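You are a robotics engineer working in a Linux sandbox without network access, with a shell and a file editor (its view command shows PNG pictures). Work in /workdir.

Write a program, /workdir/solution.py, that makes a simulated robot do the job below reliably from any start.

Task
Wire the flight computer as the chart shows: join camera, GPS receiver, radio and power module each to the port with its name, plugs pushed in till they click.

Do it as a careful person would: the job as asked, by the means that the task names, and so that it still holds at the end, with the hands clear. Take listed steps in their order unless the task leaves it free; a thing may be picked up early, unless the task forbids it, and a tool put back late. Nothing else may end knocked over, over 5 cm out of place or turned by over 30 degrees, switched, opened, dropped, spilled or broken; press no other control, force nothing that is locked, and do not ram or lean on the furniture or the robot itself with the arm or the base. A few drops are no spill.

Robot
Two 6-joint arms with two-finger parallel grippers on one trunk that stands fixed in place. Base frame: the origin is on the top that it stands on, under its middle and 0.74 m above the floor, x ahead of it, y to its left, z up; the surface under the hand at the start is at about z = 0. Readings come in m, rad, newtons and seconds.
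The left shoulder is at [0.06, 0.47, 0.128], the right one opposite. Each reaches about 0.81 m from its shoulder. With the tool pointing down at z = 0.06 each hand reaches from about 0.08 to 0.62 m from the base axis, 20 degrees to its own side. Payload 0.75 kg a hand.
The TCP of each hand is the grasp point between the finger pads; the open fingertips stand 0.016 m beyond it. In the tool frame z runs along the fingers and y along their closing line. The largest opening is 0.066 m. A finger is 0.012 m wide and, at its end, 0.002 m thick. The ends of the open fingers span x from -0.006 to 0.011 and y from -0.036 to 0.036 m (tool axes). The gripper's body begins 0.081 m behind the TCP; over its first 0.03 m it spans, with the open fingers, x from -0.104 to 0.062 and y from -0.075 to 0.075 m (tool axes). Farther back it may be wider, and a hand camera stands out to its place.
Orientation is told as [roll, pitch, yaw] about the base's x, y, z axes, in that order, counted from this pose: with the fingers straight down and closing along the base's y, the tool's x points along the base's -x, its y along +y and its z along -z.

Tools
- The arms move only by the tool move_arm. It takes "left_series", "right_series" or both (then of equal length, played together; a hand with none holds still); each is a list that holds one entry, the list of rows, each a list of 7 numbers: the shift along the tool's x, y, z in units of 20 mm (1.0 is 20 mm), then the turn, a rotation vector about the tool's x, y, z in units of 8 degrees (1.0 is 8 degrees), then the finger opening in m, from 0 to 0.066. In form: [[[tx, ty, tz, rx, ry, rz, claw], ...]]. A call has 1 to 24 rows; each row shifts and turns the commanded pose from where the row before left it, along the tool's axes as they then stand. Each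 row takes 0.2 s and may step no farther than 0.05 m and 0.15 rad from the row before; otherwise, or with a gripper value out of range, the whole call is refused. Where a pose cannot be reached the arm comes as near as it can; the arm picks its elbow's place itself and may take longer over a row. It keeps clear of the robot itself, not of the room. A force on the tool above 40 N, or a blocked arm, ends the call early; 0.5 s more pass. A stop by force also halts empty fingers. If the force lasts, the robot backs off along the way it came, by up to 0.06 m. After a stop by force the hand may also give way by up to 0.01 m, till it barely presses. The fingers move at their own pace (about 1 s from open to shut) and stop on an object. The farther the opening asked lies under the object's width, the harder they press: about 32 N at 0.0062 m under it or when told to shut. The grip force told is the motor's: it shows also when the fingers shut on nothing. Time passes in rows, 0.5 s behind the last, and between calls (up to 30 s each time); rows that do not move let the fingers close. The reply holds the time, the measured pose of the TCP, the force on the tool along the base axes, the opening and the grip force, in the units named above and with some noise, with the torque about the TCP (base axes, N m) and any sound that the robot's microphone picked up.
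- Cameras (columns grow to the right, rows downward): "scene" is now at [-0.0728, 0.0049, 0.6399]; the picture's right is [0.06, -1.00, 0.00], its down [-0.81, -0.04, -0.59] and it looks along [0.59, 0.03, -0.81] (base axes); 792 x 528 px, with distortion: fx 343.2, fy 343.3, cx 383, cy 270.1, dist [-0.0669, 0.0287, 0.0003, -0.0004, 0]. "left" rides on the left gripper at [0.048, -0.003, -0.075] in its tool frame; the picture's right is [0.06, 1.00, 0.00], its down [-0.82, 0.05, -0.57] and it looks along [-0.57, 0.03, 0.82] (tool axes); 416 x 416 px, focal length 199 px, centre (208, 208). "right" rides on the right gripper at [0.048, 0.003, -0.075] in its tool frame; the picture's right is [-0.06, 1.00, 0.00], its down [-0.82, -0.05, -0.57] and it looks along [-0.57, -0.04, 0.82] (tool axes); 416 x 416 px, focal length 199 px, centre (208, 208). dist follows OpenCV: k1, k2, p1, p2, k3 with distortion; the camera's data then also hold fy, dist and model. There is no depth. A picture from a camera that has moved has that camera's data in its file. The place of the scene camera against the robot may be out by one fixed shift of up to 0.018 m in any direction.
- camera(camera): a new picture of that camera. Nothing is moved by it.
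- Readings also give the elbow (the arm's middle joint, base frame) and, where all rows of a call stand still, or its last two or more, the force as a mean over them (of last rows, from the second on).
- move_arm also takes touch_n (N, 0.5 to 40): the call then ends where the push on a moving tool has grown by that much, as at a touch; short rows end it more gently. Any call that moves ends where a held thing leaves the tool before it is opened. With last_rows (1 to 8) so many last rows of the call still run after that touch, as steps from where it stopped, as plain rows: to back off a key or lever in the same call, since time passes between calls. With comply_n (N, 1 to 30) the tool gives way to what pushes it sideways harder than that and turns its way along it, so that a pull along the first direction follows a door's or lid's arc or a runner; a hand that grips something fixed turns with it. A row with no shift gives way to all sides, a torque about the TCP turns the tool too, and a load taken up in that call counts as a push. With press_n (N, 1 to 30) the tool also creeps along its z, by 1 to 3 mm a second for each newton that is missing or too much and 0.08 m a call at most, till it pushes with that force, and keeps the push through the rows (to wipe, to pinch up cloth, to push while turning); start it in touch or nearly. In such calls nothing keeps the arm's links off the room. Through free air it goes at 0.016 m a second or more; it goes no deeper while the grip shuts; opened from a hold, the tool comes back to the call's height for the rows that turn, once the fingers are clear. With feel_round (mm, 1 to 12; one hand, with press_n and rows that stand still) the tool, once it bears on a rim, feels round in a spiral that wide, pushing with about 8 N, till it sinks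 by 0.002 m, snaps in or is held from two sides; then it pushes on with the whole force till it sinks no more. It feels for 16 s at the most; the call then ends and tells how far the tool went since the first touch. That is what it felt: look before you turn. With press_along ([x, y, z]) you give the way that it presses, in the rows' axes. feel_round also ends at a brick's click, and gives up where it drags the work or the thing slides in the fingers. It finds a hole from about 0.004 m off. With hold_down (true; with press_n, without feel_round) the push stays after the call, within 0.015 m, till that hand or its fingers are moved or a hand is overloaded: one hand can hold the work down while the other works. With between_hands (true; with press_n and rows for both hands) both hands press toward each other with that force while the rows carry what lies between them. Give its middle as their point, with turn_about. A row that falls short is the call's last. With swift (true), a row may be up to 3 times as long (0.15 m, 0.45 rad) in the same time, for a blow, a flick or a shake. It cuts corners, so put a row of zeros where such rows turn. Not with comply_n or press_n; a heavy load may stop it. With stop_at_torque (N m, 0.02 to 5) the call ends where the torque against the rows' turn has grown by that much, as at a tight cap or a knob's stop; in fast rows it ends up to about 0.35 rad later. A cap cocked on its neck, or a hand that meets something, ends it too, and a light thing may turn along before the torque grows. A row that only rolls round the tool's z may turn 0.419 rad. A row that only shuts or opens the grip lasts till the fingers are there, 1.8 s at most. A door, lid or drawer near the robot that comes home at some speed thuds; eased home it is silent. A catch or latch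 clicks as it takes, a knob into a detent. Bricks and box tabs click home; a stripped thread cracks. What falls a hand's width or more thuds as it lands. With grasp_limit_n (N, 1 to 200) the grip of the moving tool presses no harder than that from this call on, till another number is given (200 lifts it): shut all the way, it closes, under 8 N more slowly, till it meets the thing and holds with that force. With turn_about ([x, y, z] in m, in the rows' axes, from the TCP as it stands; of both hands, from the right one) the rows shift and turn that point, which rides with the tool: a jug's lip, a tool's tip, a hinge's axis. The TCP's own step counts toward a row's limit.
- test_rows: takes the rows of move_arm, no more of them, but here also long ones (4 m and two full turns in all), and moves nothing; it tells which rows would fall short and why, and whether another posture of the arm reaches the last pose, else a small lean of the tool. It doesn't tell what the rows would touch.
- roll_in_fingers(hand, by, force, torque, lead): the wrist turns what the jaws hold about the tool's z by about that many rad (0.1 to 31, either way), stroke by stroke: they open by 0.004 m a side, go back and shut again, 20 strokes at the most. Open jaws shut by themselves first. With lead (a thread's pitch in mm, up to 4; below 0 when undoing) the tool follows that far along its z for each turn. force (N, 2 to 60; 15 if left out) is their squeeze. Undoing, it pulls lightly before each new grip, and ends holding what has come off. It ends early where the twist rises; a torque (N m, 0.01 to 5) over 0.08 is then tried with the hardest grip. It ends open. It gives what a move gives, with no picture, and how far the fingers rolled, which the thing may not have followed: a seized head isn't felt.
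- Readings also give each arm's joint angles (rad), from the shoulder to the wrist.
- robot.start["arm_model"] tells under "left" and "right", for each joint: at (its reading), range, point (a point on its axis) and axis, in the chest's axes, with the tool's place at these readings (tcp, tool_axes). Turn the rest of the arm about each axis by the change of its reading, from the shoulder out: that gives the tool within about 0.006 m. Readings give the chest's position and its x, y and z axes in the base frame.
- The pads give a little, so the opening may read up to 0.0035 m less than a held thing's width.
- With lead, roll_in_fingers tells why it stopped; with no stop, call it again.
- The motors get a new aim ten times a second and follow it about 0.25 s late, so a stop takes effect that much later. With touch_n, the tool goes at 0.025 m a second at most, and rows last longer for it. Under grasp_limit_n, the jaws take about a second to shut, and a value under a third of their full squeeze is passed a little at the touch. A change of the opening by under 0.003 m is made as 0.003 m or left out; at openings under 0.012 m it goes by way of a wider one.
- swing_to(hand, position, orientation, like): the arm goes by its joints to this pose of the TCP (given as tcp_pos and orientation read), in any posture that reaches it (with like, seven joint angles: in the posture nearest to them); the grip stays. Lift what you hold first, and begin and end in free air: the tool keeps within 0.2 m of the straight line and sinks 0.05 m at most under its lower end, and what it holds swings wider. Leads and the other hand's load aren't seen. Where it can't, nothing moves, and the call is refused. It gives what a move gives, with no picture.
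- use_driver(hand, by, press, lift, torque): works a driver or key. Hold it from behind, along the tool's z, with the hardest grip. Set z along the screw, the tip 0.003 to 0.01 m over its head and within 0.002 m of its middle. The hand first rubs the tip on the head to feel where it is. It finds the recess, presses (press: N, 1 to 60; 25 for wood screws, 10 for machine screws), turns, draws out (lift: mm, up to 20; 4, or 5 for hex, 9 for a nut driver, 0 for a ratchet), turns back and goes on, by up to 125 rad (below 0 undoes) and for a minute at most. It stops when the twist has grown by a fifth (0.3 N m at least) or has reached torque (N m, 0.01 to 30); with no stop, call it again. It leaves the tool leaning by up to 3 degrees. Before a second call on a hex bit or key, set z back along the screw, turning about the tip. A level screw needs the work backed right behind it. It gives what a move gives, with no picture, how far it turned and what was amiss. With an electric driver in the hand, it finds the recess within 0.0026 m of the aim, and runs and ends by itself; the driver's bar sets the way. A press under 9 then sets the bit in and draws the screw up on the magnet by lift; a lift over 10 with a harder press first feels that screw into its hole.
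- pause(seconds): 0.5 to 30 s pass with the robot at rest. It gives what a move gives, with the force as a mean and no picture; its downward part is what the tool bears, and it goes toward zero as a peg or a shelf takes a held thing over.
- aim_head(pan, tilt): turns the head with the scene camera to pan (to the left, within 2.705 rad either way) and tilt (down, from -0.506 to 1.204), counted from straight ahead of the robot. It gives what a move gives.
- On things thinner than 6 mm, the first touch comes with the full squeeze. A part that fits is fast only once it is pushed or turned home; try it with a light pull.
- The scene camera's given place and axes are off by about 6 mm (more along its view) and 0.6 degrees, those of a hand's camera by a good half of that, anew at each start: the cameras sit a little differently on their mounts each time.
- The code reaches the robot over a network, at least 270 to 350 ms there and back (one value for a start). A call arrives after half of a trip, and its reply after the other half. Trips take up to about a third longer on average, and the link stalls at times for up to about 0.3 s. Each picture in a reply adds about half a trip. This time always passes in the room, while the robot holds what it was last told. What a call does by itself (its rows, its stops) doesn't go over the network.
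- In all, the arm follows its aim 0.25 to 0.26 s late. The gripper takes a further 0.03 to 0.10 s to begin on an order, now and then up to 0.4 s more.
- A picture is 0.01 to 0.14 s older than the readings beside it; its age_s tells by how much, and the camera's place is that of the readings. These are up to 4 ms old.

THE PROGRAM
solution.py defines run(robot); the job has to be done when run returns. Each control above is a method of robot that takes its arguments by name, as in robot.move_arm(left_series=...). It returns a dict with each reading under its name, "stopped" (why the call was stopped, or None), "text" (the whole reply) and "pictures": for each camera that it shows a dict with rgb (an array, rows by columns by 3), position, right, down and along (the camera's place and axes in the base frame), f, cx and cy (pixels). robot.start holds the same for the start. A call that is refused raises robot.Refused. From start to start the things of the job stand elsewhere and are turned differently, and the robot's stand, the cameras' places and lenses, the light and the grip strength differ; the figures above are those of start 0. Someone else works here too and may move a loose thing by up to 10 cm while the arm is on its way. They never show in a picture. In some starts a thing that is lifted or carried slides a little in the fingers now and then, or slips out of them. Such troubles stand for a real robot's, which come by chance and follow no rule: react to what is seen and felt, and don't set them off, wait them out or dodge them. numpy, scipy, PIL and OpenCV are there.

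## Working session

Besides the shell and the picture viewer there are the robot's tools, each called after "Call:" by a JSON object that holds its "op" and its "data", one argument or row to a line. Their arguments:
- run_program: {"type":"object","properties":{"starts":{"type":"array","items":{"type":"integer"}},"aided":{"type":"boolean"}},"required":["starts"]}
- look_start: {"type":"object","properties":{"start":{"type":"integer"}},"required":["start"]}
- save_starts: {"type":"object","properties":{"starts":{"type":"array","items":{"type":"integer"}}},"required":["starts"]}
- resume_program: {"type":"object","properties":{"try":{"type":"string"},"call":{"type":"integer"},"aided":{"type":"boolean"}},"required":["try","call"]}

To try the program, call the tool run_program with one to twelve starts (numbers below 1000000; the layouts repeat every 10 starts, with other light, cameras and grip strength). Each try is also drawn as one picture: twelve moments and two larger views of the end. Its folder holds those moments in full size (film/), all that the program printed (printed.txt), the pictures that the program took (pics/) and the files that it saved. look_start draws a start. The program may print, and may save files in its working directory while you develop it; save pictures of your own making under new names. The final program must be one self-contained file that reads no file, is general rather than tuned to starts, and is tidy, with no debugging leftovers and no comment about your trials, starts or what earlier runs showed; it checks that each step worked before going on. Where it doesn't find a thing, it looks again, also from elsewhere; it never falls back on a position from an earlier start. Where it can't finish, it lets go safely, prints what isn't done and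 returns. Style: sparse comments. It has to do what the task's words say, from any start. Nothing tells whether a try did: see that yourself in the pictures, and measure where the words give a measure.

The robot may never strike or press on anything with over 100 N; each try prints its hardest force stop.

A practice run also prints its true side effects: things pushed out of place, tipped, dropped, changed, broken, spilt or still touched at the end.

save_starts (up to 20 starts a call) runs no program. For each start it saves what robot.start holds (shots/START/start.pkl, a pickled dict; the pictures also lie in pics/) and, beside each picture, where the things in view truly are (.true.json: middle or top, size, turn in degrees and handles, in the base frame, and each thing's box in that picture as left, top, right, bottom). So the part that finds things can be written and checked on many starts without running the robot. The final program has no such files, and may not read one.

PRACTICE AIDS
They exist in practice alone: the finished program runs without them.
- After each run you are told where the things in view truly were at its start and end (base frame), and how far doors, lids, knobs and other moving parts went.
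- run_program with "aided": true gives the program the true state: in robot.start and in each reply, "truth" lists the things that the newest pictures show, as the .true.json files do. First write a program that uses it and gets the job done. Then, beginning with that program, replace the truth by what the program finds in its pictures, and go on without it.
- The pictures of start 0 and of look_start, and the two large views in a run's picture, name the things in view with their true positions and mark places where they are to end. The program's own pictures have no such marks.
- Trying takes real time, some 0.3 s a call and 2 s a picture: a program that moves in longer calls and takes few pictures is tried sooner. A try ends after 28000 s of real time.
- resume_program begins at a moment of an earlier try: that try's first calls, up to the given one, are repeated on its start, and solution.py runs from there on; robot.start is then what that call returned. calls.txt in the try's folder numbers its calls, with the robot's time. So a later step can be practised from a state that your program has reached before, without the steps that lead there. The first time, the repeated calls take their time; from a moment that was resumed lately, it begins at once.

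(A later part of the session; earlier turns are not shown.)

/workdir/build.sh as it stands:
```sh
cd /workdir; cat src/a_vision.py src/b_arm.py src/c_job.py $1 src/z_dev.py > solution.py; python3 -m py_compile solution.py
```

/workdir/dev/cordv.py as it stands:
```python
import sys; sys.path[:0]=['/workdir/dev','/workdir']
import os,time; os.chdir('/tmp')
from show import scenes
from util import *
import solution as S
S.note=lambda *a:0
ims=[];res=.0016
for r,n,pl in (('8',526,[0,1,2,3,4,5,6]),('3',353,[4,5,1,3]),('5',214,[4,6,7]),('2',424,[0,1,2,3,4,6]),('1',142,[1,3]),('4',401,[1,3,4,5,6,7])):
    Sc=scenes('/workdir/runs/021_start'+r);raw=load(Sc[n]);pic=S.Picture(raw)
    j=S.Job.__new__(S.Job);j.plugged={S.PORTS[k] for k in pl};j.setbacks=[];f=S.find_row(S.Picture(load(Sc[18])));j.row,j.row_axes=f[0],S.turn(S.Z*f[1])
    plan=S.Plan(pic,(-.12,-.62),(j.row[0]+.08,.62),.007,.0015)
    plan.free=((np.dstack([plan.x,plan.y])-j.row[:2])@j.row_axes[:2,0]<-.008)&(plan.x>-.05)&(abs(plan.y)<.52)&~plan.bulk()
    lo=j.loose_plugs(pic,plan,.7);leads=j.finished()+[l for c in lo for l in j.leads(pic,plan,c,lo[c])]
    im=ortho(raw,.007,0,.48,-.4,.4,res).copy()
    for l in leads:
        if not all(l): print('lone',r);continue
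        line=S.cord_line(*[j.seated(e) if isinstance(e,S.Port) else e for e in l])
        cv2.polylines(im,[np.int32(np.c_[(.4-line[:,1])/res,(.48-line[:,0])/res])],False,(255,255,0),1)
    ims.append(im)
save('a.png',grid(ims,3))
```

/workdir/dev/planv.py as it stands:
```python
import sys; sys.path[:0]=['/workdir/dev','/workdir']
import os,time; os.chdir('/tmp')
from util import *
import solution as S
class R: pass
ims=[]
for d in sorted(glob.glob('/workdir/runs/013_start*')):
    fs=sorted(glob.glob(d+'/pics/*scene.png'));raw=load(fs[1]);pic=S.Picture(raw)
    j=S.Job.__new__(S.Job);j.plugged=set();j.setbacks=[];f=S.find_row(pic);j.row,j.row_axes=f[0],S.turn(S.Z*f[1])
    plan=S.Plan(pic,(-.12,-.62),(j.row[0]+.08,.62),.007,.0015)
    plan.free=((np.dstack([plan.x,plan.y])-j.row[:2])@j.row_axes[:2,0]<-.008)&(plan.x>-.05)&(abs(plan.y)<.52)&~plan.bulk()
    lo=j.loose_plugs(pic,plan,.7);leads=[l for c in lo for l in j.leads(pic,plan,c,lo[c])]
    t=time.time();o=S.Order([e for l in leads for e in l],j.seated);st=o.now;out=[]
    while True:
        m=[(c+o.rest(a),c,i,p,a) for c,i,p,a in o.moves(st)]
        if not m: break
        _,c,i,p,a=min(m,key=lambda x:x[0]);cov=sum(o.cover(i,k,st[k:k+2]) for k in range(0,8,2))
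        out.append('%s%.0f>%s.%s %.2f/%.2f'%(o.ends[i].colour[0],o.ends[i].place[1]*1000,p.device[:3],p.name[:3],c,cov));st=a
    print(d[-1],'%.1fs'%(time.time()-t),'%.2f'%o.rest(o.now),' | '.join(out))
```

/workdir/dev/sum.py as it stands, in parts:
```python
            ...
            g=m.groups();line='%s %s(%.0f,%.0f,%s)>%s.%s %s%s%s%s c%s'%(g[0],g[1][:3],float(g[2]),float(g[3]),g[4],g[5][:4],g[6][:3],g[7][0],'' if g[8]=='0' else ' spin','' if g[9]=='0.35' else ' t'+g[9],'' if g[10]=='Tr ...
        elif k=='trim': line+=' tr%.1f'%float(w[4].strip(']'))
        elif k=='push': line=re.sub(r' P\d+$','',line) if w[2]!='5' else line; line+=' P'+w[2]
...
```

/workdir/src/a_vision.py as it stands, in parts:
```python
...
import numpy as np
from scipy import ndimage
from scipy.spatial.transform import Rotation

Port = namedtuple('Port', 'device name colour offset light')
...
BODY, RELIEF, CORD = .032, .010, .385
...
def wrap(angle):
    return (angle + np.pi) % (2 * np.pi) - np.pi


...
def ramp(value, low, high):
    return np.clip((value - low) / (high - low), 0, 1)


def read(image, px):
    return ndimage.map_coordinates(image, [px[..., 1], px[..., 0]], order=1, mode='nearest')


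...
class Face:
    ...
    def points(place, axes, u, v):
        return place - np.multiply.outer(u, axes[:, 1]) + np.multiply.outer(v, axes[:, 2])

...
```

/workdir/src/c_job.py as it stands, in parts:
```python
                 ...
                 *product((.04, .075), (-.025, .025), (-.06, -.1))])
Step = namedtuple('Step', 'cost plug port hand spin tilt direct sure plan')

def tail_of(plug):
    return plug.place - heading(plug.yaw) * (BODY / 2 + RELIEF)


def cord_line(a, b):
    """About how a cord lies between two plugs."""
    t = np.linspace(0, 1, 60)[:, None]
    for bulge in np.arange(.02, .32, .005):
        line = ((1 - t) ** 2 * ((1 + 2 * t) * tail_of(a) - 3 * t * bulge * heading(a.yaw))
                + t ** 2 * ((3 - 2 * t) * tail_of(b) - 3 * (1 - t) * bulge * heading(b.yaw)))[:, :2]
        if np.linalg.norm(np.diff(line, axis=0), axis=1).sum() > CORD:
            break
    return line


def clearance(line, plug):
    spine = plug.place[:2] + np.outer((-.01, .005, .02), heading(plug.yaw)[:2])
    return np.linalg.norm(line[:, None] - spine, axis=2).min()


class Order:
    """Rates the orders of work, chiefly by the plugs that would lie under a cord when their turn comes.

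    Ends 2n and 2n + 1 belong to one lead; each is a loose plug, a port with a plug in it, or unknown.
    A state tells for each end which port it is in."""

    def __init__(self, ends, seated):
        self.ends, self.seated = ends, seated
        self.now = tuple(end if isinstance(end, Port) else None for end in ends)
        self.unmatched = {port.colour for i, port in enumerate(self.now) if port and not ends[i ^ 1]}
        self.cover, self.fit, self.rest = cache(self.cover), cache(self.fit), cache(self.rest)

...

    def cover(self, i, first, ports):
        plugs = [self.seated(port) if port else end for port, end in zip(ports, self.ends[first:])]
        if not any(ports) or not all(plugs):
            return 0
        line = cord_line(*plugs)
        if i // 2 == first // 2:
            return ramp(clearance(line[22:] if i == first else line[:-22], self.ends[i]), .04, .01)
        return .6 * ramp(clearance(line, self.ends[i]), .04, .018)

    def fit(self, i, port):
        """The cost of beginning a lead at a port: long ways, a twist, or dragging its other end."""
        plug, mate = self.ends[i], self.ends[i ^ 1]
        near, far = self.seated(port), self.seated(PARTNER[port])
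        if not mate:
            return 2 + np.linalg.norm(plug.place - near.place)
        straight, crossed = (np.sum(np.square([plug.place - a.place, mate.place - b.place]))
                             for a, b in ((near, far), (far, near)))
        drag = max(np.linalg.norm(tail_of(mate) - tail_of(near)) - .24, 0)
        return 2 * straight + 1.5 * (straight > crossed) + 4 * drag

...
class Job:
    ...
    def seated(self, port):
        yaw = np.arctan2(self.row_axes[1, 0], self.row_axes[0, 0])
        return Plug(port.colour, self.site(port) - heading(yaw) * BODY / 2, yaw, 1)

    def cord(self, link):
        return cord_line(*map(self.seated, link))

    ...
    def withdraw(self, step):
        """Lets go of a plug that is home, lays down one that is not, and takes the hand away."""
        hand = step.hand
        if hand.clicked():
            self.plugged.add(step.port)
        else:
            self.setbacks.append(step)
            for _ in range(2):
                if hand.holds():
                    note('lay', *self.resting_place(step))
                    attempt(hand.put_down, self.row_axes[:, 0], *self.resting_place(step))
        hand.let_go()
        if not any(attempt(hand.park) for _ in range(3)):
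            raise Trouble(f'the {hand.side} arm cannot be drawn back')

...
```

View /workdir/v/a.png

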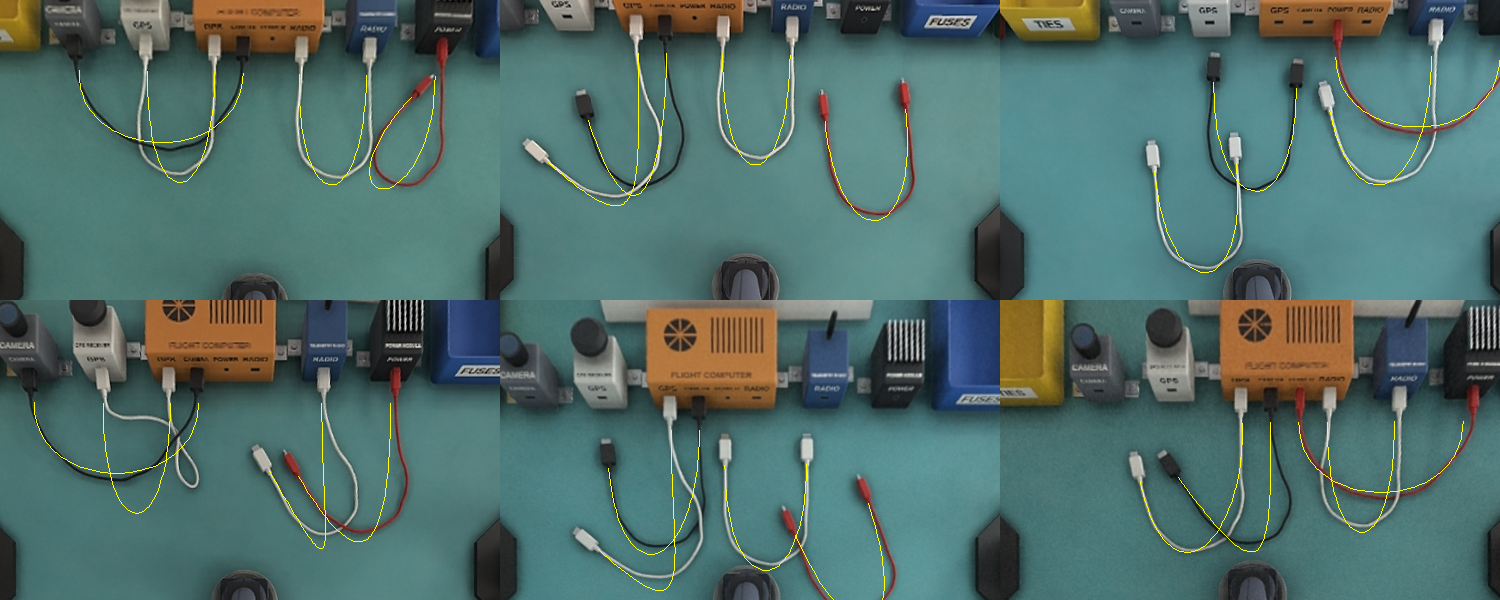

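```bash
cd /workdir; python3 - <<'E'
s=open('src/c_job.py').read()
a=s.index("def cord_line(");b=s.index("def clearance(")
s=s[:a]+'''def cord_line(a, b):
    """About how a cord lies between two plugs: the curve of its length that bends the least."""
    s = (np.arange(60) + .5) / 60
    waves = np.sin(np.pi * np.outer(s, (1, 2, 3)))

    def yaws(shape, total):
        return a.yaw + np.pi + total * s + waves @ shape

    def line(*curve):
        return tail_of(a)[:2] + np.cumsum(np.c_[np.cos(yaws(*curve)), np.sin(yaws(*curve))], 0) * CORD / len(s)

    def strain(*curve):
        return np.r_[100 * (line(*curve)[-1] - tail_of(b)[:2]), np.diff(yaws(*curve))]

    totals = wrap(b.yaw - a.yaw) + np.array([np.pi, -np.pi])
    fits = [least_squares(strain, np.zeros(3), args=[total], method='lm') for total in totals]
    best = int(fits[1].cost < fits[0].cost)
    return line(fits[best].x, totals[best])


'''+s[b:]
open('src/c_job.py','w').write(s)
s=open('src/a_vision.py').read()
s=s.replace("from scipy import ndimage\n","from scipy import ndimage\nfrom scipy.optimize import least_squares\n")
open('src/a_vision.py','w').write(s)
E
sh build.sh; python3 dev/planv.py; python3 dev/cordv.py
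```

```text
0 2.2s 0.34 w-116>rad.RAD 0.16/0.00 | w13>com.RAD 0.00/0.00 | w75>com.GPS 0.06/0.00 | b-51>com.CAM 0.06/0.00 | w187>GPS.GPS 0.00/0.00 | b76>cam.CAM 0.00/0.00 | r-162>com.POW 0.06/0.00 | r-292>pow.POW 0.00/0.00
1 1.3s 0.89 b99>com.CAM 0.04/0.00 | w158>com.GPS 0.12/0.00 | b229>cam.CAM 0.00/0.00 | w259>GPS.GPS 0.00/0.00 | w40>com.RAD 0.02/0.00 | w-91>rad.RAD 0.00/0.00 | r-180>pow.POW 0.11/0.00 | r-60>com.POW 0.60/0.60
2 2.3s 0.37 b64>com.CAM 0.07/0.00 | b190>cam.CAM 0.00/0.00 | w388>GPS.GPS 0.12/0.00 | w264>com.GPS 0.07/0.07 | w-20>com.RAD 0.03/0.00 | w-128>rad.RAD 0.00/0.00 | r-192>pow.POW 0.08/0.00 | r-65>com.POW 0.00/0.00
3 1.6s 0.37 b132>com.CAM 0.09/0.00 | w222>com.GPS 0.11/0.00 | b264>cam.CAM 0.00/0.00 | w340>GPS.GPS 0.00/0.00 | w-64>rad.RAD 0.03/0.00 | w60>com.RAD 0.00/0.00 | r-246>pow.POW 0.13/0.00 | r-117>com.POW 0.00/0.00
4 1.4s 0.79 b4>com.CAM 0.05/0.00 | w47>com.GPS 0.05/0.00 | b129>cam.CAM 0.00/0.00 | w181>GPS.GPS 0.60/0.60 | w-119>com.RAD 0.05/0.00 | w-228>rad.RAD 0.00/0.00 | r-308>pow.POW 0.03/0.00 | r-173>com.POW 0.00/0.00
5 1.7s 1.03 w25>com.GPS 0.28/0.00 | w-122>com.RAD 0.04/0.00 | b-74>com.CAM 0.35/0.32 | b58>cam.CAM 0.00/0.00 | w155>GPS.GPS 0.00/0.00 | r-207>com.POW 0.35/0.31 | w-257>rad.RAD 0.00/0.00 | r-342>pow.POW 0.00/0.00
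6 1.4s 1.03 w142>com.GPS 0.10/0.00 | b264>cam.CAM 0.03/0.00 | w267>GPS.GPS 0.00/0.00 | w4>com.RAD 0.04/0.00 | w-119>rad.RAD 0.00/0.00 | r-284>pow.POW 0.11/0.00 | b138>com.CAM 0.49/0.49 | r-167>com.POW 0.27/0.27
7 1.5s 0.83 b-6>com.CAM 0.07/0.00 | w-278>rad.RAD 0.01/0.00 | w187>GPS.GPS 0.07/0.00 | w56>com.GPS 0.00/0.00 | b123>cam.CAM 0.60/0.60 | r-318>pow.POW 0.07/0.00 | r-202>com.POW 0.00/0.00 | w-147>com.RAD 0.00/0.00
8 1.6s 0.73 b172>cam.CAM 0.04/0.00 | w-76>com.RAD 0.03/0.00 | w-190>rad.RAD 0.00/0.00 | w217>GPS.GPS 0.03/0.00 | b40>com.CAM 0.00/0.00 | w87>com.GPS 0.01/0.01 | r-276>com.POW 0.63/0.00 | r-383>pow.POW 0.00/0.00
9 1.6s 1.37 b88>com.CAM 0.04/0.00 | w-23>com.RAD 0.02/0.00 | w-153>rad.RAD 0.00/0.00 | w267>GPS.GPS 0.10/0.00 | r-322>pow.POW 0.14/0.00 | w142>com.GPS 0.47/0.47 | b219>cam.CAM 0.60/0.60 | r-191>com.POW 0.00/0.00
```

View /workdir/v/a.png

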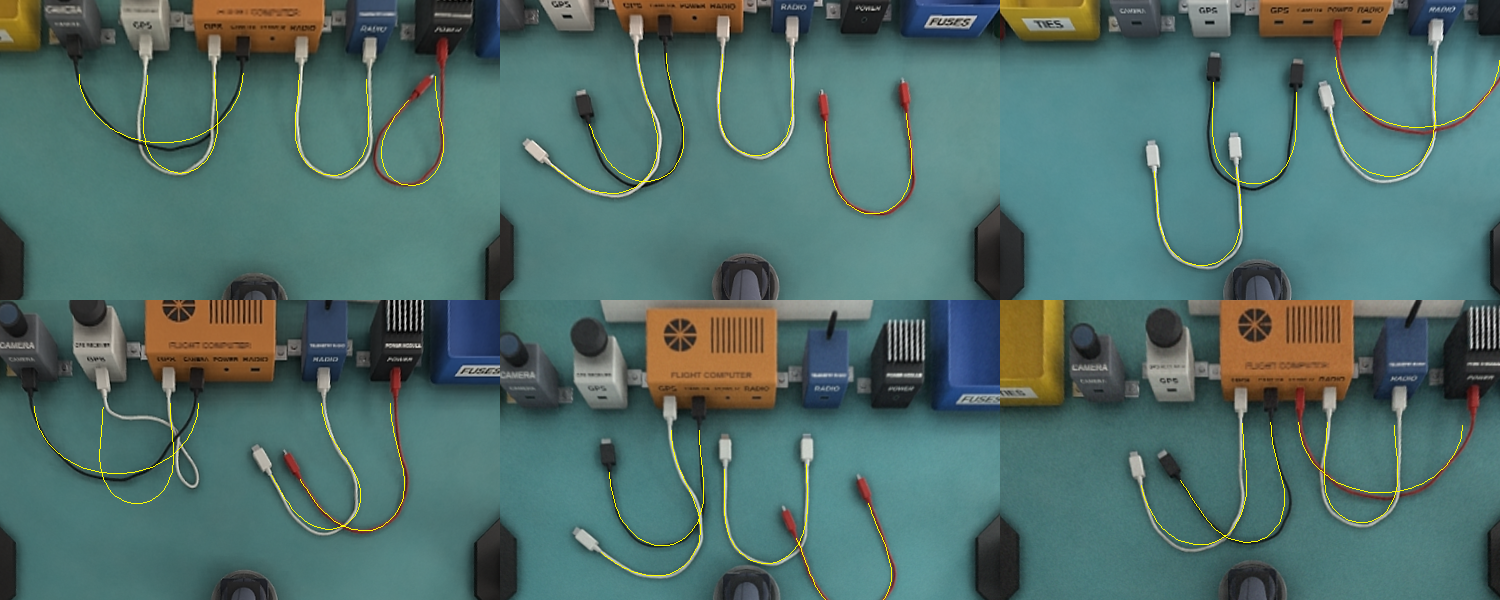

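```bash
cd /workdir; python3 - <<'E'
s=open('src/c_job.py').read()
a=s.index("def cord_line(");b=s.index("def clearance(")
s=s[:a]+'''def cord_curve(a, b, turning):
    """The least bent cord between two plugs that turns about so far in all: its strain, its turning and its points."""
    s = (np.arange(60) + .5) / 60
    waves = np.sin(np.pi * np.outer(s, (1, 2, 3)))
    turning += wrap(b.yaw - a.yaw - np.pi - turning)

    def yaws(shape):
        return a.yaw + np.pi + turning * s + waves @ shape

    def line(shape):
        return tail_of(a)[:2] + np.cumsum([np.cos(yaws(shape)), np.sin(yaws(shape))], 1).T * CORD / len(s)

    fit = least_squares(lambda shape: np.r_[100 * (line(shape)[-1] - tail_of(b)[:2]), np.diff(yaws(shape))],
                        np.zeros(3), method='lm')
    return Curve(fit.cost, turning, line(fit.x))


def resting_curve(a, b):
    return min((cord_curve(a, b, turning) for turning in (np.pi, -np.pi)), key=lambda curve: curve.strain)


'''+s[b:]
s=s.replace("Step = namedtuple(","Curve = namedtuple('Curve', 'strain turning line')\nStep = namedtuple(")
a=s.index("    def cover(self, i, first");b=s.index("    def fit(self, i, port)")
s=s[:a]+'''    def curve(self, first, ports):
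        plugs = [self.seated(port) if port else end for port, end in zip(ports, self.ends[first:])]
        now = self.now[first:first + 2]
        return resting_curve(*plugs) if ports == now else cord_curve(*plugs, self.curve(first, now).turning)

    def cover(self, i, first, ports):
        if not any(ports) or not all(self.ends[first:first + 2]):
            return 0
        line = self.curve(first, ports).line
        if i // 2 == first // 2:
            return ramp(clearance(line[22:] if i == first else line[:-22], self.ends[i]), .035, .01)
        return .6 * ramp(clearance(line, self.ends[i]), .035, .018)

'''+s[b:]
s=s.replace("self.cover, self.fit, self.rest = cache(self.cover), cache(self.fit), cache(self.rest)","self.curve, self.cover, self.fit, self.rest = map(cache, (self.curve, self.cover, self.fit, self.rest))")
s=s.replace("return cord_line(*map(self.seated, link))","return resting_curve(*map(self.seated, link)).line")
open('src/c_job.py','w').write(s)
s=open('dev/sum.py').read()
s=s.replace("        elif k=='trim'","        elif k=='lay': line+=' LAY'+l.split('lay')[1].strip()\n        elif k=='changes': line+=' '+l.strip()\n        elif k=='trim'")
open('dev/sum.py','w').write(s)
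E
sed -i "s/note('lay', \*self.resting_place(step))/note('lay', self.resting_place(step)[0] * 1000)/" src/c_job.py
sh build.sh; python3 dev/planv.py
```

```text
0 0.5s 0.34 w-116>rad.RAD 0.16/0.00 | w13>com.RAD 0.00/0.00 | w75>com.GPS 0.06/0.00 | b-51>com.CAM 0.06/0.00 | w187>GPS.GPS 0.00/0.00 | b76>cam.CAM 0.00/0.00 | r-162>com.POW 0.06/0.00 | r-292>pow.POW 0.00/0.00
1 0.3s 0.89 b99>com.CAM 0.04/0.00 | w158>com.GPS 0.12/0.00 | b229>cam.CAM 0.00/0.00 | w259>GPS.GPS 0.00/0.00 | w40>com.RAD 0.02/0.00 | w-91>rad.RAD 0.00/0.00 | r-180>pow.POW 0.11/0.00 | r-60>com.POW 0.60/0.60
2 0.4s 0.45 w-20>com.RAD 0.03/0.00 | b64>com.CAM 0.07/0.00 | b190>cam.CAM 0.00/0.00 | w264>com.GPS 0.27/0.00 | w388>GPS.GPS 0.00/0.00 | w-128>rad.RAD 0.00/0.00 | r-192>pow.POW 0.08/0.00 | r-65>com.POW 0.00/0.00
3 0.4s 0.37 b132>com.CAM 0.09/0.00 | w222>com.GPS 0.11/0.00 | b264>cam.CAM 0.00/0.00 | w340>GPS.GPS 0.00/0.00 | w-64>rad.RAD 0.03/0.00 | w60>com.RAD 0.00/0.00 | r-246>pow.POW 0.13/0.00 | r-117>com.POW 0.00/0.00
4 0.6s 0.79 b4>com.CAM 0.05/0.00 | w47>com.GPS 0.05/0.00 | b129>cam.CAM 0.00/0.00 | w181>GPS.GPS 0.60/0.60 | w-119>com.RAD 0.05/0.00 | w-228>rad.RAD 0.00/0.00 | r-308>pow.POW 0.03/0.00 | r-173>com.POW 0.00/0.00
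5 0.5s 0.86 w25>com.GPS 0.28/0.00 | b-74>com.CAM 0.27/0.24 | b58>cam.CAM 0.00/0.00 | w155>GPS.GPS 0.00/0.00 | w-122>com.RAD 0.04/0.00 | r-207>com.POW 0.27/0.23 | w-257>rad.RAD 0.00/0.00 | r-342>pow.POW 0.00/0.00
6 0.4s 0.90 w142>com.GPS 0.10/0.00 | b264>cam.CAM 0.03/0.00 | w267>GPS.GPS 0.00/0.00 | b138>com.CAM 0.45/0.45 | w4>com.RAD 0.04/0.00 | w-119>rad.RAD 0.00/0.00 | r-284>pow.POW 0.11/0.00 | r-167>com.POW 0.17/0.17
7 0.4s 0.83 b-6>com.CAM 0.07/0.00 | w-278>rad.RAD 0.01/0.00 | w187>GPS.GPS 0.07/0.00 | w56>com.GPS 0.00/0.00 | b123>cam.CAM 0.60/0.60 | r-318>pow.POW 0.07/0.00 | r-202>com.POW 0.00/0.00 | w-147>com.RAD 0.00/0.00
8 0.4s 0.72 b40>com.CAM 0.04/0.00 | b172>cam.CAM 0.00/0.00 | w-76>com.RAD 0.03/0.00 | w-190>rad.RAD 0.00/0.00 | w217>GPS.GPS 0.03/0.00 | w87>com.GPS 0.00/0.00 | r-276>com.POW 0.63/0.00 | r-383>pow.POW 0.00/0.00
9 0.4s 1.33 b88>com.CAM 0.04/0.00 | w-23>com.RAD 0.02/0.00 | w-153>rad.RAD 0.00/0.00 | w142>com.GPS 0.54/0.43 | b219>cam.CAM 0.00/0.00 | w267>GPS.GPS 0.60/0.60 | r-322>pow.POW 0.14/0.00 | r-191>com.POW 0.00/0.00
```

Call:
{"op": "run_program", "data": {
  "starts": [10,11,12,13,14,15,16,17,18,19]
}}

```text
start 10: the program ran to its end; ended at 1037 s after 790 calls; force stops 0; side effects: none; picture: runs/022_start10/film.png
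truly, at the start (base frame, m): black lead middle [0.191, 0.035, 0.003]; black plug middle [0.315, 0.079, 0.006], turned -101.0 degrees; black plug middle [0.291, -0.049, 0.006], turned -101.0 degrees; white lead middle [0.156, 0.192, 0.003]; white plug middle [0.286, 0.189, 0.006], turned -121.0 degrees; white plug middle [0.218, 0.078, 0.006], turned -121.0 degrees; white lead middle [0.148, -0.039, 0.004]; white plug middle [0.267, 0.017, 0.006], turned -95.0 degrees; white plug middle [0.255, -0.113, 0.006], turned -95.0 degrees; red lead middle [0.132, -0.22, 0.003]; red plug middle [0.249, -0.161, 0.006], turned -93.0 degrees; red plug middle [0.243, -0.291, 0.006], turned -93.0 degrees; parts bin middle [0.47, -0.46, 0.03], turned -90.0 degrees; wiring chart middle [0.587, -0.077, 0.133], turned -88.0 degrees; parts bin middle [0.47, 0.36, 0.03], turned -90.0 degrees
truly, at the end (base frame, m): black lead middle [0.272, 0.08, 0.024]; black plug middle [0.343, 0.228, 0.03], turned -85.0 degrees; black plug middle [0.343, -0.028, 0.03], turned 90.0 degrees; white lead middle [0.231, 0.071, 0.014]; white plug middle [0.343, 0.12, 0.03], turned -90.0 degrees; white plug middle [0.343, 0.016, 0.029], turned -90.0 degrees; white lead middle [0.23, -0.168, 0.014]; white plug middle [0.343, -0.116, 0.03], turned -90.0 degrees; white plug middle [0.342, -0.221, 0.03], turned -89.0 degrees; red lead middle [0.247, -0.2, 0.014]; red plug middle [0.344, -0.072, 0.029], turned -90.0 degrees; red plug middle [0.343, -0.33, 0.029], turned -90.0 degrees; parts bin middle [0.47, -0.46, 0.03], turned -90.0 degrees; parts bin middle [0.47, 0.36, 0.03], turned -90.0 degrees; parts bin middle [0.47, 0.51, 0.03], turned -90.0 degrees; parts bin middle [0.47, -0.61, 0.03], turned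 -90.0 degrees
the right arm was stopped: stopped in row 1 (right hand): the held thing left the tool; the commanded pose is now the measured one
the right hand felt nothing where it should
the right hand felt nothing where it should
the left hand felt nothing where it should
the left hand felt nothing where it should
the black plug cannot be made out in the fingers
the black plug was not gripped by its sides

start 11: the program ran to its end; ended at 645 s after 483 calls; force stops 0; side effects: none; picture: runs/022_start11/film.png
truly, at the start (base frame, m): black lead middle [0.127, 0.145, 0.003]; black plug middle [0.234, 0.22, 0.006], turned -85.0 degrees; black plug middle [0.245, 0.09, 0.006], turned -82.0 degrees; white lead middle [0.041, 0.134, 0.004]; white plug middle [0.097, 0.251, 0.006], turned -53.0 degrees; white plug middle [0.168, 0.15, 0.006], turned -55.0 degrees; white lead middle [0.127, -0.032, 0.003]; white plug middle [0.24, 0.034, 0.006], turned -90.0 degrees; white plug middle [0.241, -0.096, 0.006], turned -90.0 degrees; red lead middle [0.05, -0.172, 0.003]; red plug middle [0.129, -0.067, 0.006], turned -67.0 degrees; red plug middle [0.179, -0.187, 0.006], turned -67.0 degrees; wiring chart middle [0.546, 0.014, 0.133], turned -89.0 degrees; parts bin middle [0.42, 0.46, 0.03], turned -90.0 degrees; parts bin middle [0.42, -0.36, 0.03], turned -90.0 degrees
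truly, at the end (base frame, m): black lead middle [0.197, 0.2, 0.015]; black plug middle [0.293, 0.329, 0.031], turned -87.0 degrees; black plug middle [0.293, 0.072, 0.03], turned -91.0 degrees; white lead middle [0.181, 0.167, 0.014]; white plug middle [0.293, 0.221, 0.029], turned -92.0 degrees; white plug middle [0.293, 0.116, 0.03], turned -90.0 degrees; white lead middle [0.181, -0.062, 0.014]; white plug middle [0.293, -0.016, 0.03], turned -90.0 degrees; white plug middle [0.293, -0.12, 0.03], turned -91.0 degrees; red lead middle [0.196, -0.1, 0.019]; red plug middle [0.293, 0.028, 0.029], turned -90.0 degrees; red plug middle [0.293, -0.23, 0.03], turned -91.0 degrees; parts bin middle [0.42, 0.46, 0.03], turned -90.0 degrees; parts bin middle [0.42, -0.36, 0.03], turned -90.0 degrees; parts bin middle [0.42, -0.51, 0.03], turned -90.0 degrees; parts bin middle [0.42, 0.61, 0.03], turned -90.0 degrees

start 12: the program ran to its end; ended at 653 s after 496 calls; force stops 0; side effects: none; picture: runs/022_start12/film.png
truly, at the start (base frame, m): black lead middle [0.177, 0.145, 0.003]; black plug middle [0.303, 0.181, 0.006], turned -104.0 degrees; black plug middle [0.271, 0.055, 0.006], turned -104.0 degrees; white lead middle [0.149, 0.281, 0.003]; white plug middle [0.237, 0.378, 0.006], turned -72.0 degrees; white plug middle [0.277, 0.254, 0.006], turned -72.0 degrees; white lead middle [0.176, -0.146, 0.003]; white plug middle [0.233, -0.028, 0.006], turned -57.0 degrees; white plug middle [0.306, -0.136, 0.006], turned -56.0 degrees; red lead middle [0.116, -0.148, 0.005]; red plug middle [0.222, -0.074, 0.006], turned -84.0 degrees; red plug middle [0.236, -0.201, 0.006], turned -86.0 degrees; wiring chart middle [0.594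, -0.054, 0.133], turned -94.0 degrees; parts bin middle [0.47, 0.46, 0.03], turned -90.0 degrees; parts bin middle [0.47, -0.36, 0.03], turned -90.0 degrees; parts bin middle [0.47, 0.61, 0.03], turned -90.0 degrees
truly, at the end (base frame, m): black lead middle [0.247, 0.202, 0.018]; black plug middle [0.343, 0.33, 0.031], turned -89.0 degrees; black plug middle [0.343, 0.072, 0.03], turned -91.0 degrees; white lead middle [0.23, 0.17, 0.014]; white plug middle [0.343, 0.22, 0.029], turned -90.0 degrees; white plug middle [0.343, 0.116, 0.029], turned -90.0 degrees; white lead middle [0.231, -0.067, 0.013]; white plug middle [0.343, -0.016, 0.03], turned -90.0 degrees; white plug middle [0.343, -0.12, 0.029], turned -90.0 degrees; red lead middle [0.247, -0.1, 0.018]; red plug middle [0.343, 0.028, 0.029], turned -91.0 degrees; red plug middle [0.344, -0.23, 0.03], turned -90.0 degrees; parts bin middle [0.47, 0.46, 0.03], turned -90.0 degrees; parts bin middle [0.47, -0.36, 0.03], turned -90.0 degrees; parts bin middle [0.47, -0.51, 0.03], turned -90.0 degrees; parts bin middle [0.47, 0.61, 0.03], turned -90.0 degrees

start 13: the program ran to its end; ended at 789 s after 626 calls; force stops 0; side effects: none; picture: runs/022_start13/film.png
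truly, at the start (base frame, m): black lead middle [0.171, 0.188, 0.003]; black plug middle [0.286, 0.252, 0.006], turned -90.0 degrees; black plug middle [0.283, 0.123, 0.006], turned -91.0 degrees; white lead middle [0.137, 0.222, 0.004]; white plug middle [0.214, 0.327, 0.006], turned -65.0 degrees; white plug middle [0.267, 0.209, 0.006], turned -68.0 degrees; white lead middle [0.207, 0.032, 0.003]; white plug middle [0.336, 0.052, 0.006], turned -111.0 degrees; white plug middle [0.29, -0.069, 0.006], turned -111.0 degrees; red lead middle [0.19, -0.205, 0.003]; red plug middle [0.293, -0.123, 0.006], turned -81.0 degrees; red plug middle [0.312, -0.252, 0.006], turned -81.0 degrees; parts bin middle [0.52, 0.51, 0.03], turned -90.0 degrees; wiring chart middle [0.652, 0.121, 0.133], turned -93.0 degrees; parts bin middle [0.52, 0.66, 0.03], turned -90.0 degrees; parts bin middle [0.52, -0.31, 0.03], turned -90.0 degrees
truly, at the end (base frame, m): black lead middle [0.296, 0.25, 0.015]; black plug middle [0.392, 0.378, 0.031], turned -86.0 degrees; black plug middle [0.393, 0.123, 0.03], turned -91.0 degrees; white lead middle [0.281, 0.217, 0.015]; white plug middle [0.393, 0.271, 0.03], turned -91.0 degrees; white plug middle [0.393, 0.166, 0.03], turned -90.0 degrees; white lead middle [0.281, -0.02, 0.012]; white plug middle [0.393, 0.034, 0.029], turned -90.0 degrees; white plug middle [0.393, -0.07, 0.029], turned -90.0 degrees; red lead middle [0.297, -0.05, 0.017]; red plug middle [0.393, 0.078, 0.029], turned -91.0 degrees; red plug middle [0.394, -0.18, 0.03], turned -91.0 degrees; parts bin middle [0.52, -0.46, 0.03], turned -90.0 degrees; parts bin middle [0.52, 0.51, 0.03], turned -90.0 degrees; parts bin middle [0.52, -0.31, 0.03], turned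 -90.0 degrees; parts bin middle [0.52, 0.66, 0.03], turned -90.0 degrees
the right hand felt nothing where it should
the right hand felt nothing where it should

start 14: the program ran to its end; ended at 1106 s after 785 calls; force stops 0; side effects: none; picture: runs/022_start14/film.png
truly, at the start (base frame, m): black lead middle [0.131, 0.017, 0.004]; black plug middle [0.203, 0.127, 0.006], turned -65.0 degrees; black plug middle [0.263, 0.006, 0.006], turned -63.0 degrees; white lead middle [0.084, 0.128, 0.003]; white plug middle [0.203, 0.18, 0.006], turned -95.0 degrees; white plug middle [0.192, 0.05, 0.006], turned -95.0 degrees; white lead middle [0.072, -0.151, 0.004]; white plug middle [0.188, -0.112, 0.006], turned -102.0 degrees; white plug middle [0.181, -0.218, 0.006], turned -97.0 degrees; red lead middle [0.136, -0.225, 0.003]; red plug middle [0.253, -0.166, 0.006], turned -93.0 degrees; red plug middle [0.246, -0.296, 0.006], turned -93.0 degrees; wiring chart middle [0.538, -0.115, 0.133], turned -91.0 degrees; parts bin middle [0.42, -0.46, 0.03], turned -90.0 degrees; parts bin middle [0.42, 0.36, 0.03], turned -90.0 degrees
truly, at the end (base frame, m): black lead middle [0.201, 0.109, 0.039]; black plug middle [0.292, 0.228, 0.03], turned -86.0 degrees; black plug middle [0.293, -0.027, 0.03], turned -93.0 degrees; white lead middle [0.229, 0.104, 0.031]; white plug middle [0.293, 0.12, 0.029], turned -90.0 degrees; white plug middle [0.293, 0.016, 0.03], turned -90.0 degrees; white lead middle [0.181, -0.168, 0.013]; white plug middle [0.293, -0.116, 0.029], turned -90.0 degrees; white plug middle [0.293, -0.22, 0.029], turned -90.0 degrees; red lead middle [0.197, -0.201, 0.014]; red plug middle [0.293, -0.072, 0.029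], turned -89.0 degrees; red plug middle [0.293, -0.33, 0.03], turned -89.0 degrees; parts bin middle [0.42, -0.46, 0.03], turned -90.0 degrees; parts bin middle [0.42, 0.36, 0.03], turned -90.0 degrees; parts bin middle [0.42, 0.51, 0.03], turned -90.0 degrees; parts bin middle [0.42, -0.61, 0.03], turned -90.0 degrees
the left hand felt nothing where it should
the left hand felt nothing where it should
the left hand felt nothing where it should
the left hand felt nothing where it should
the white plug was not gripped by its sides
the left hand felt nothing where it should
the left hand felt nothing where it should
the white plug cannot be made out in the fingers
the left hand felt nothing where it should
the left hand felt nothing where it should

start 15: the program ran to its end; ended at 849 s after 615 calls; force stops 0; side effects: none; picture: runs/022_start15/film.png
truly, at the start (base frame, m): black lead middle [0.238, 0.011, 0.003]; black plug middle [0.356, 0.066, 0.006], turned -95.0 degrees; black plug middle [0.345, -0.064, 0.006], turned -95.0 degrees; white lead middle [0.113, 0.088, 0.003]; white plug middle [0.22, 0.162, 0.006], turned -85.0 degrees; white plug middle [0.231, 0.033, 0.006], turned -86.0 degrees; white lead middle [0.194, -0.171, 0.003]; white plug middle [0.309, -0.11, 0.006], turned -92.0 degrees; white plug middle [0.305, -0.241, 0.006], turned -92.0 degrees; red lead middle [0.231, -0.305, 0.004]; red plug middle [0.304, -0.193, 0.006], turned -63.0 degrees; red plug middle [0.364, -0.326, 0.006], turned -70.0 degrees; parts bin middle [0.52, -0.51, 0.03], turned -90.0 degrees; wiring chart middle [0.64, -0.075, 0.133], turned -90.0 degrees; parts bin middle [0.52, 0.31, 0.03], turned -90.0 degrees
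truly, at the end (base frame, m): black lead middle [0.298, 0.051, 0.015]; black plug middle [0.393, 0.179, 0.03], turned -89.0 degrees; black plug middle [0.393, -0.078, 0.031], turned -90.0 degrees; white lead middle [0.279, 0.017, 0.015]; white plug middle [0.394, 0.07, 0.03], turned -90.0 degrees; white plug middle [0.391, -0.033, 0.029], turned -92.0 degrees; white lead middle [0.281, -0.214, 0.013]; white plug middle [0.393, -0.166, 0.03], turned -90.0 degrees; white plug middle [0.393, -0.27, 0.03], turned -90.0 degrees; red lead middle [0.296, -0.251, 0.018]; red plug middle [0.393, -0.122, 0.029], turned -90.0 degrees; red plug middle [0.393, -0.38, 0.029], turned -91.0 degrees; parts bin middle [0.52, 0.46, 0.03], turned -90.0 degrees; parts bin middle [0.52, -0.51, 0.03], turned -90.0 degrees; parts bin middle [0.52, 0.31, 0.03], turned -90.0 degrees; parts bin middle [0.52, -0.66, 0.03], turned -90.0 degrees

start 16: the program ran to its end; ended at 1374 s after 1047 calls; force stops 0; side effects: none; picture: runs/022_start16/film.png
truly, at the start (base frame, m): black lead middle [0.188, 0.235, 0.003]; black plug middle [0.314, 0.27, 0.006], turned -104.0 degrees; black plug middle [0.282, 0.144, 0.006], turned -104.0 degrees; white lead middle [0.095, 0.246, 0.003]; white plug middle [0.223, 0.272, 0.006], turned -108.0 degrees; white plug middle [0.181, 0.149, 0.006], turned -109.0 degrees; white lead middle [0.141, -0.011, 0.003]; white plug middle [0.27, 0.012, 0.006], turned -110.0 degrees; white plug middle [0.226, -0.11, 0.006], turned -110.0 degrees; red lead middle [0.162, -0.167, 0.003]; red plug middle [0.293, -0.159, 0.006], turned -116.0 degrees; red plug middle [0.235, -0.276, 0.006], turned -117.0 degrees; parts bin middle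 [0.47, 0.46, 0.03], turned -90.0 degrees; wiring chart middle [0.609, 0.06, 0.133], turned -88.0 degrees; parts bin middle [0.47, -0.36, 0.03], turned -90.0 degrees
truly, at the end (base frame, m): black lead middle [0.245, 0.2, 0.013]; black plug middle [0.343, 0.328, 0.03], turned -86.0 degrees; black plug middle [0.343, 0.073, 0.029], turned -92.0 degrees; white lead middle [0.231, 0.169, 0.014]; white plug middle [0.343, 0.22, 0.03], turned -90.0 degrees; white plug middle [0.343, 0.116, 0.03], turned -90.0 degrees; white lead middle [0.231, -0.066, 0.013]; white plug middle [0.343, -0.016, 0.029], turned -90.0 degrees; white plug middle [0.343, -0.12, 0.029], turned -90.0 degrees; red lead middle [0.248, -0.1, 0.019]; red plug middle [0.344, 0.028, 0.03], turned -90.0 degrees; red plug middle [0.344, -0.23, 0.03], turned -90.0 degrees; parts bin middle [0.47, 0.46, 0.03], turned -90.0 degrees; parts bin middle [0.47, -0.36, 0.03], turned -90.0 degrees; parts bin middle [0.47, -0.51, 0.03], turned -90.0 degrees; parts bin middle [0.47, 0.61, 0.03], turned -90.0 degrees
the white plug has slid too far in the fingers
the left hand felt nothing where it should
the left hand felt nothing where it should
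the white plug did not click into the GPS port of the computer
the left hand felt nothing where it should
the left hand felt nothing where it should

start 17: the program ran to its end; ended at 840 s after 645 calls; force stops 0; side effects: none; picture: runs/022_start17/film.png
truly, at the start (base frame, m): black lead middle [0.145, 0.026, 0.004]; black plug middle [0.222, 0.128, 0.006], turned -71.0 degrees; black plug middle [0.282, -0.001, 0.006], turned -76.0 degrees; white lead middle [0.121, 0.154, 0.003]; white plug middle [0.245, 0.193, 0.006], turned -103.0 degrees; white plug middle [0.217, 0.062, 0.006], turned -101.0 degrees; white lead middle [0.191, -0.22, 0.003]; white plug middle [0.295, -0.141, 0.006], turned -83.0 degrees; white plug middle [0.311, -0.27, 0.006], turned -82.0 degrees; red lead middle [0.14, -0.289, 0.004]; red plug middle [0.231, -0.196, 0.006], turned -72.0 degrees; red plug middle [0.266, -0.313, 0.006], turned -73.0 degrees; wiring chart middle [0.596, 0.02, 0.133], turned -87.0 degrees; parts bin middle [0.47, -0.46, 0.03], turned -90.0 degrees; parts bin middle [0.47, 0.36, 0.03], turned -90.0 degrees
truly, at the end (base frame, m): black lead middle [0.245, 0.099, 0.019]; black plug middle [0.342, 0.229, 0.03], turned -86.0 degrees; black plug middle [0.343, -0.028, 0.03], turned -90.0 degrees; white lead middle [0.231, 0.071, 0.013]; white plug middle [0.343, 0.12, 0.03], turned -90.0 degrees; white plug middle [0.343, 0.016, 0.03], turned -91.0 degrees; white lead middle [0.231, -0.166, 0.013]; white plug middle [0.343, -0.116, 0.03], turned -90.0 degrees; white plug middle [0.343, -0.22, 0.03], turned -90.0 degrees; red lead middle [0.246, -0.2, 0.018]; red plug middle [0.343, -0.072, 0.029], turned -89.0 degrees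; red plug middle [0.342, -0.33, 0.03], turned -90.0 degrees; parts bin middle [0.47, -0.46, 0.03], turned -90.0 degrees; parts bin middle [0.47, 0.36, 0.03], turned -90.0 degrees; parts bin middle [0.47, 0.51, 0.03], turned -90.0 degrees; parts bin middle [0.47, -0.61, 0.03], turned -90.0 degrees
the white plug has slid too far in the fingers
the right hand felt nothing where it should
the right hand felt nothing where it should
the left hand felt nothing where it should
the left hand felt nothing where it should

start 18: the program ran to its end; ended at 703 s after 510 calls; force stops 0; side effects: none; picture: runs/022_start18/film.png
truly, at the start (base frame, m): black lead middle [0.224, 0.124, 0.003]; black plug middle [0.342, 0.179, 0.006], turned -95.0 degrees; black plug middle [0.331, 0.05, 0.006], turned -95.0 degrees; white lead middle [0.217, 0.176, 0.003]; white plug middle [0.338, 0.225, 0.006], turned -98.0 degrees; white plug middle [0.321, 0.096, 0.006], turned -98.0 degrees; white lead middle [0.225, -0.067, 0.003]; white plug middle [0.355, -0.062, 0.006], turned -118.0 degrees; white plug middle [0.294, -0.177, 0.006], turned -118.0 degrees; red lead middle [0.224, -0.249, 0.003]; red plug middle [0.354, -0.263, 0.006], turned -126.0 degrees; red plug middle [0.279, -0.368, 0.006], turned -126.0 degrees; wiring chart middle [0.639, -0.002, 0.133], turned -86.0 degrees; parts bin middle [0.52, -0.41, 0.03], turned -90.0 degrees; parts bin middle [0.52, 0.41, 0.03], turned -90.0 degrees
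truly, at the end (base frame, m): black lead middle [0.296, 0.149, 0.017]; black plug middle [0.393, 0.278, 0.03], turned -86.0 degrees; black plug middle [0.393, 0.022, 0.03], turned -91.0 degrees; white lead middle [0.281, 0.125, 0.014]; white plug middle [0.393, 0.17, 0.03], turned -91.0 degrees; white plug middle [0.393, 0.066, 0.03], turned -90.0 degrees; white lead middle [0.281, -0.124, 0.012]; white plug middle [0.393, -0.066, 0.029], turned -90.0 degrees; white plug middle [0.393, -0.171, 0.029], turned -89.0 degrees; red lead middle [0.296, -0.151, 0.016]; red plug middle [0.393, -0.023, 0.029], turned -89.0 degrees; red plug middle [0.393, -0.28, 0.029], turned -89.0 degrees; parts bin middle [0.52, -0.41, 0.03], turned -90.0 degrees; parts bin middle [0.52, 0.41, 0.03], turned -90.0 degrees; parts bin middle [0.52, 0.56, 0.03], turned -90.0 degrees; parts bin middle [0.52, -0.56, 0.03], turned -90.0 degrees
the POWER port of the power module was not found

start 19: the program ran to its end; ended at 1291 s after 871 calls; force stops 4, the hardest at 45 N; side effects: none; picture: runs/022_start19/film.png
truly, at the start (base frame, m): black lead middle [0.183, 0.161, 0.003]; black plug middle [0.295, 0.228, 0.006], turned -89.0 degrees; black plug middle [0.297, 0.098, 0.006], turned -89.0 degrees; white lead middle [0.088, 0.245, 0.003]; white plug middle [0.215, 0.276, 0.006], turned -106.0 degrees; white plug middle [0.178, 0.151, 0.006], turned -105.0 degrees; white lead middle [0.169, -0.08, 0.003]; white plug middle [0.281, -0.012, 0.006], turned -89.0 degrees; white plug middle [0.284, -0.142, 0.006], turned -89.0 degrees; red lead middle [0.139, -0.256, 0.003]; red plug middle [0.247, -0.181, 0.006], turned -85.0 degrees; red plug middle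 [0.258, -0.311, 0.006], turned -85.0 degrees; wiring chart middle [0.587, 0.048, 0.133], turned -94.0 degrees; parts bin middle [0.47, 0.46, 0.03], turned -90.0 degrees; parts bin middle [0.47, -0.36, 0.03], turned -90.0 degrees
truly, at the end (base frame, m): black lead middle [0.246, 0.199, 0.016]; black plug middle [0.343, 0.329, 0.03], turned -86.0 degrees; black plug middle [0.343, 0.072, 0.03], turned -90.0 degrees; white lead middle [0.232, 0.189, 0.008]; white plug middle [0.341, 0.286, 0.006], turned -71.0 degrees; white plug middle [0.343, 0.116, 0.03], turned -90.0 degrees; white lead middle [0.231, -0.067, 0.013]; white plug middle [0.343, -0.016, 0.029], turned -90.0 degrees; white plug middle [0.343, -0.12, 0.03], turned -90.0 degrees; red lead middle [0.247, -0.1, 0.018]; red plug middle [0.343, 0.028, 0.029], turned -90.0 degrees; red plug middle [0.344, -0.23, 0.03], turned -90.0 degrees; parts bin middle [0.47, 0.46, 0.03], turned -90.0 degrees; parts bin middle [0.47, -0.36, 0.03], turned -90.0 degrees; parts bin middle [0.47, -0.51, 0.03], turned -90.0 degrees; parts bin middle [0.47, 0.61, 0.03], turned -90.0 degrees
the black plug is not where it was
the black plug is not where it was
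the black plug is not where it was
the black plug is not where it was
the black plug is not where it was
the left arm was stopped: stopped in row 4 (left hand): the force on the tool passed its limit at 40 N (the readings are from after the stop); the commanded pose is now the measured one
the left arm was stopped: stopped in row 4 (left hand): the force on the tool passed its limit at 40 N (the readings are from after the stop); the commanded pose is now the measured one
the left arm was stopped: stopped in row 4 (left hand): the force on the tool passed its limit at 45 N (the readings are from after the stop); the commanded pose is now the measured one
the left arm was stopped: stopped in row 4 (left hand): the force on the tool passed its limit at 40 N (the readings are from after the stop); the commanded pose is now the measured one
the white plug is not where it was
the left hand felt nothing where it should
the white plug is not where it was
the white plug is not where it was
the white plug is not where it was
the white plug is not where it was
the white plug is not where it was
the white plug is not where it was
the white plug is not where it was
the white plug is not where it was
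the white plug is not where it was
the white plug is not where it was
Not done: the GPS port of the GPS receiver.
```

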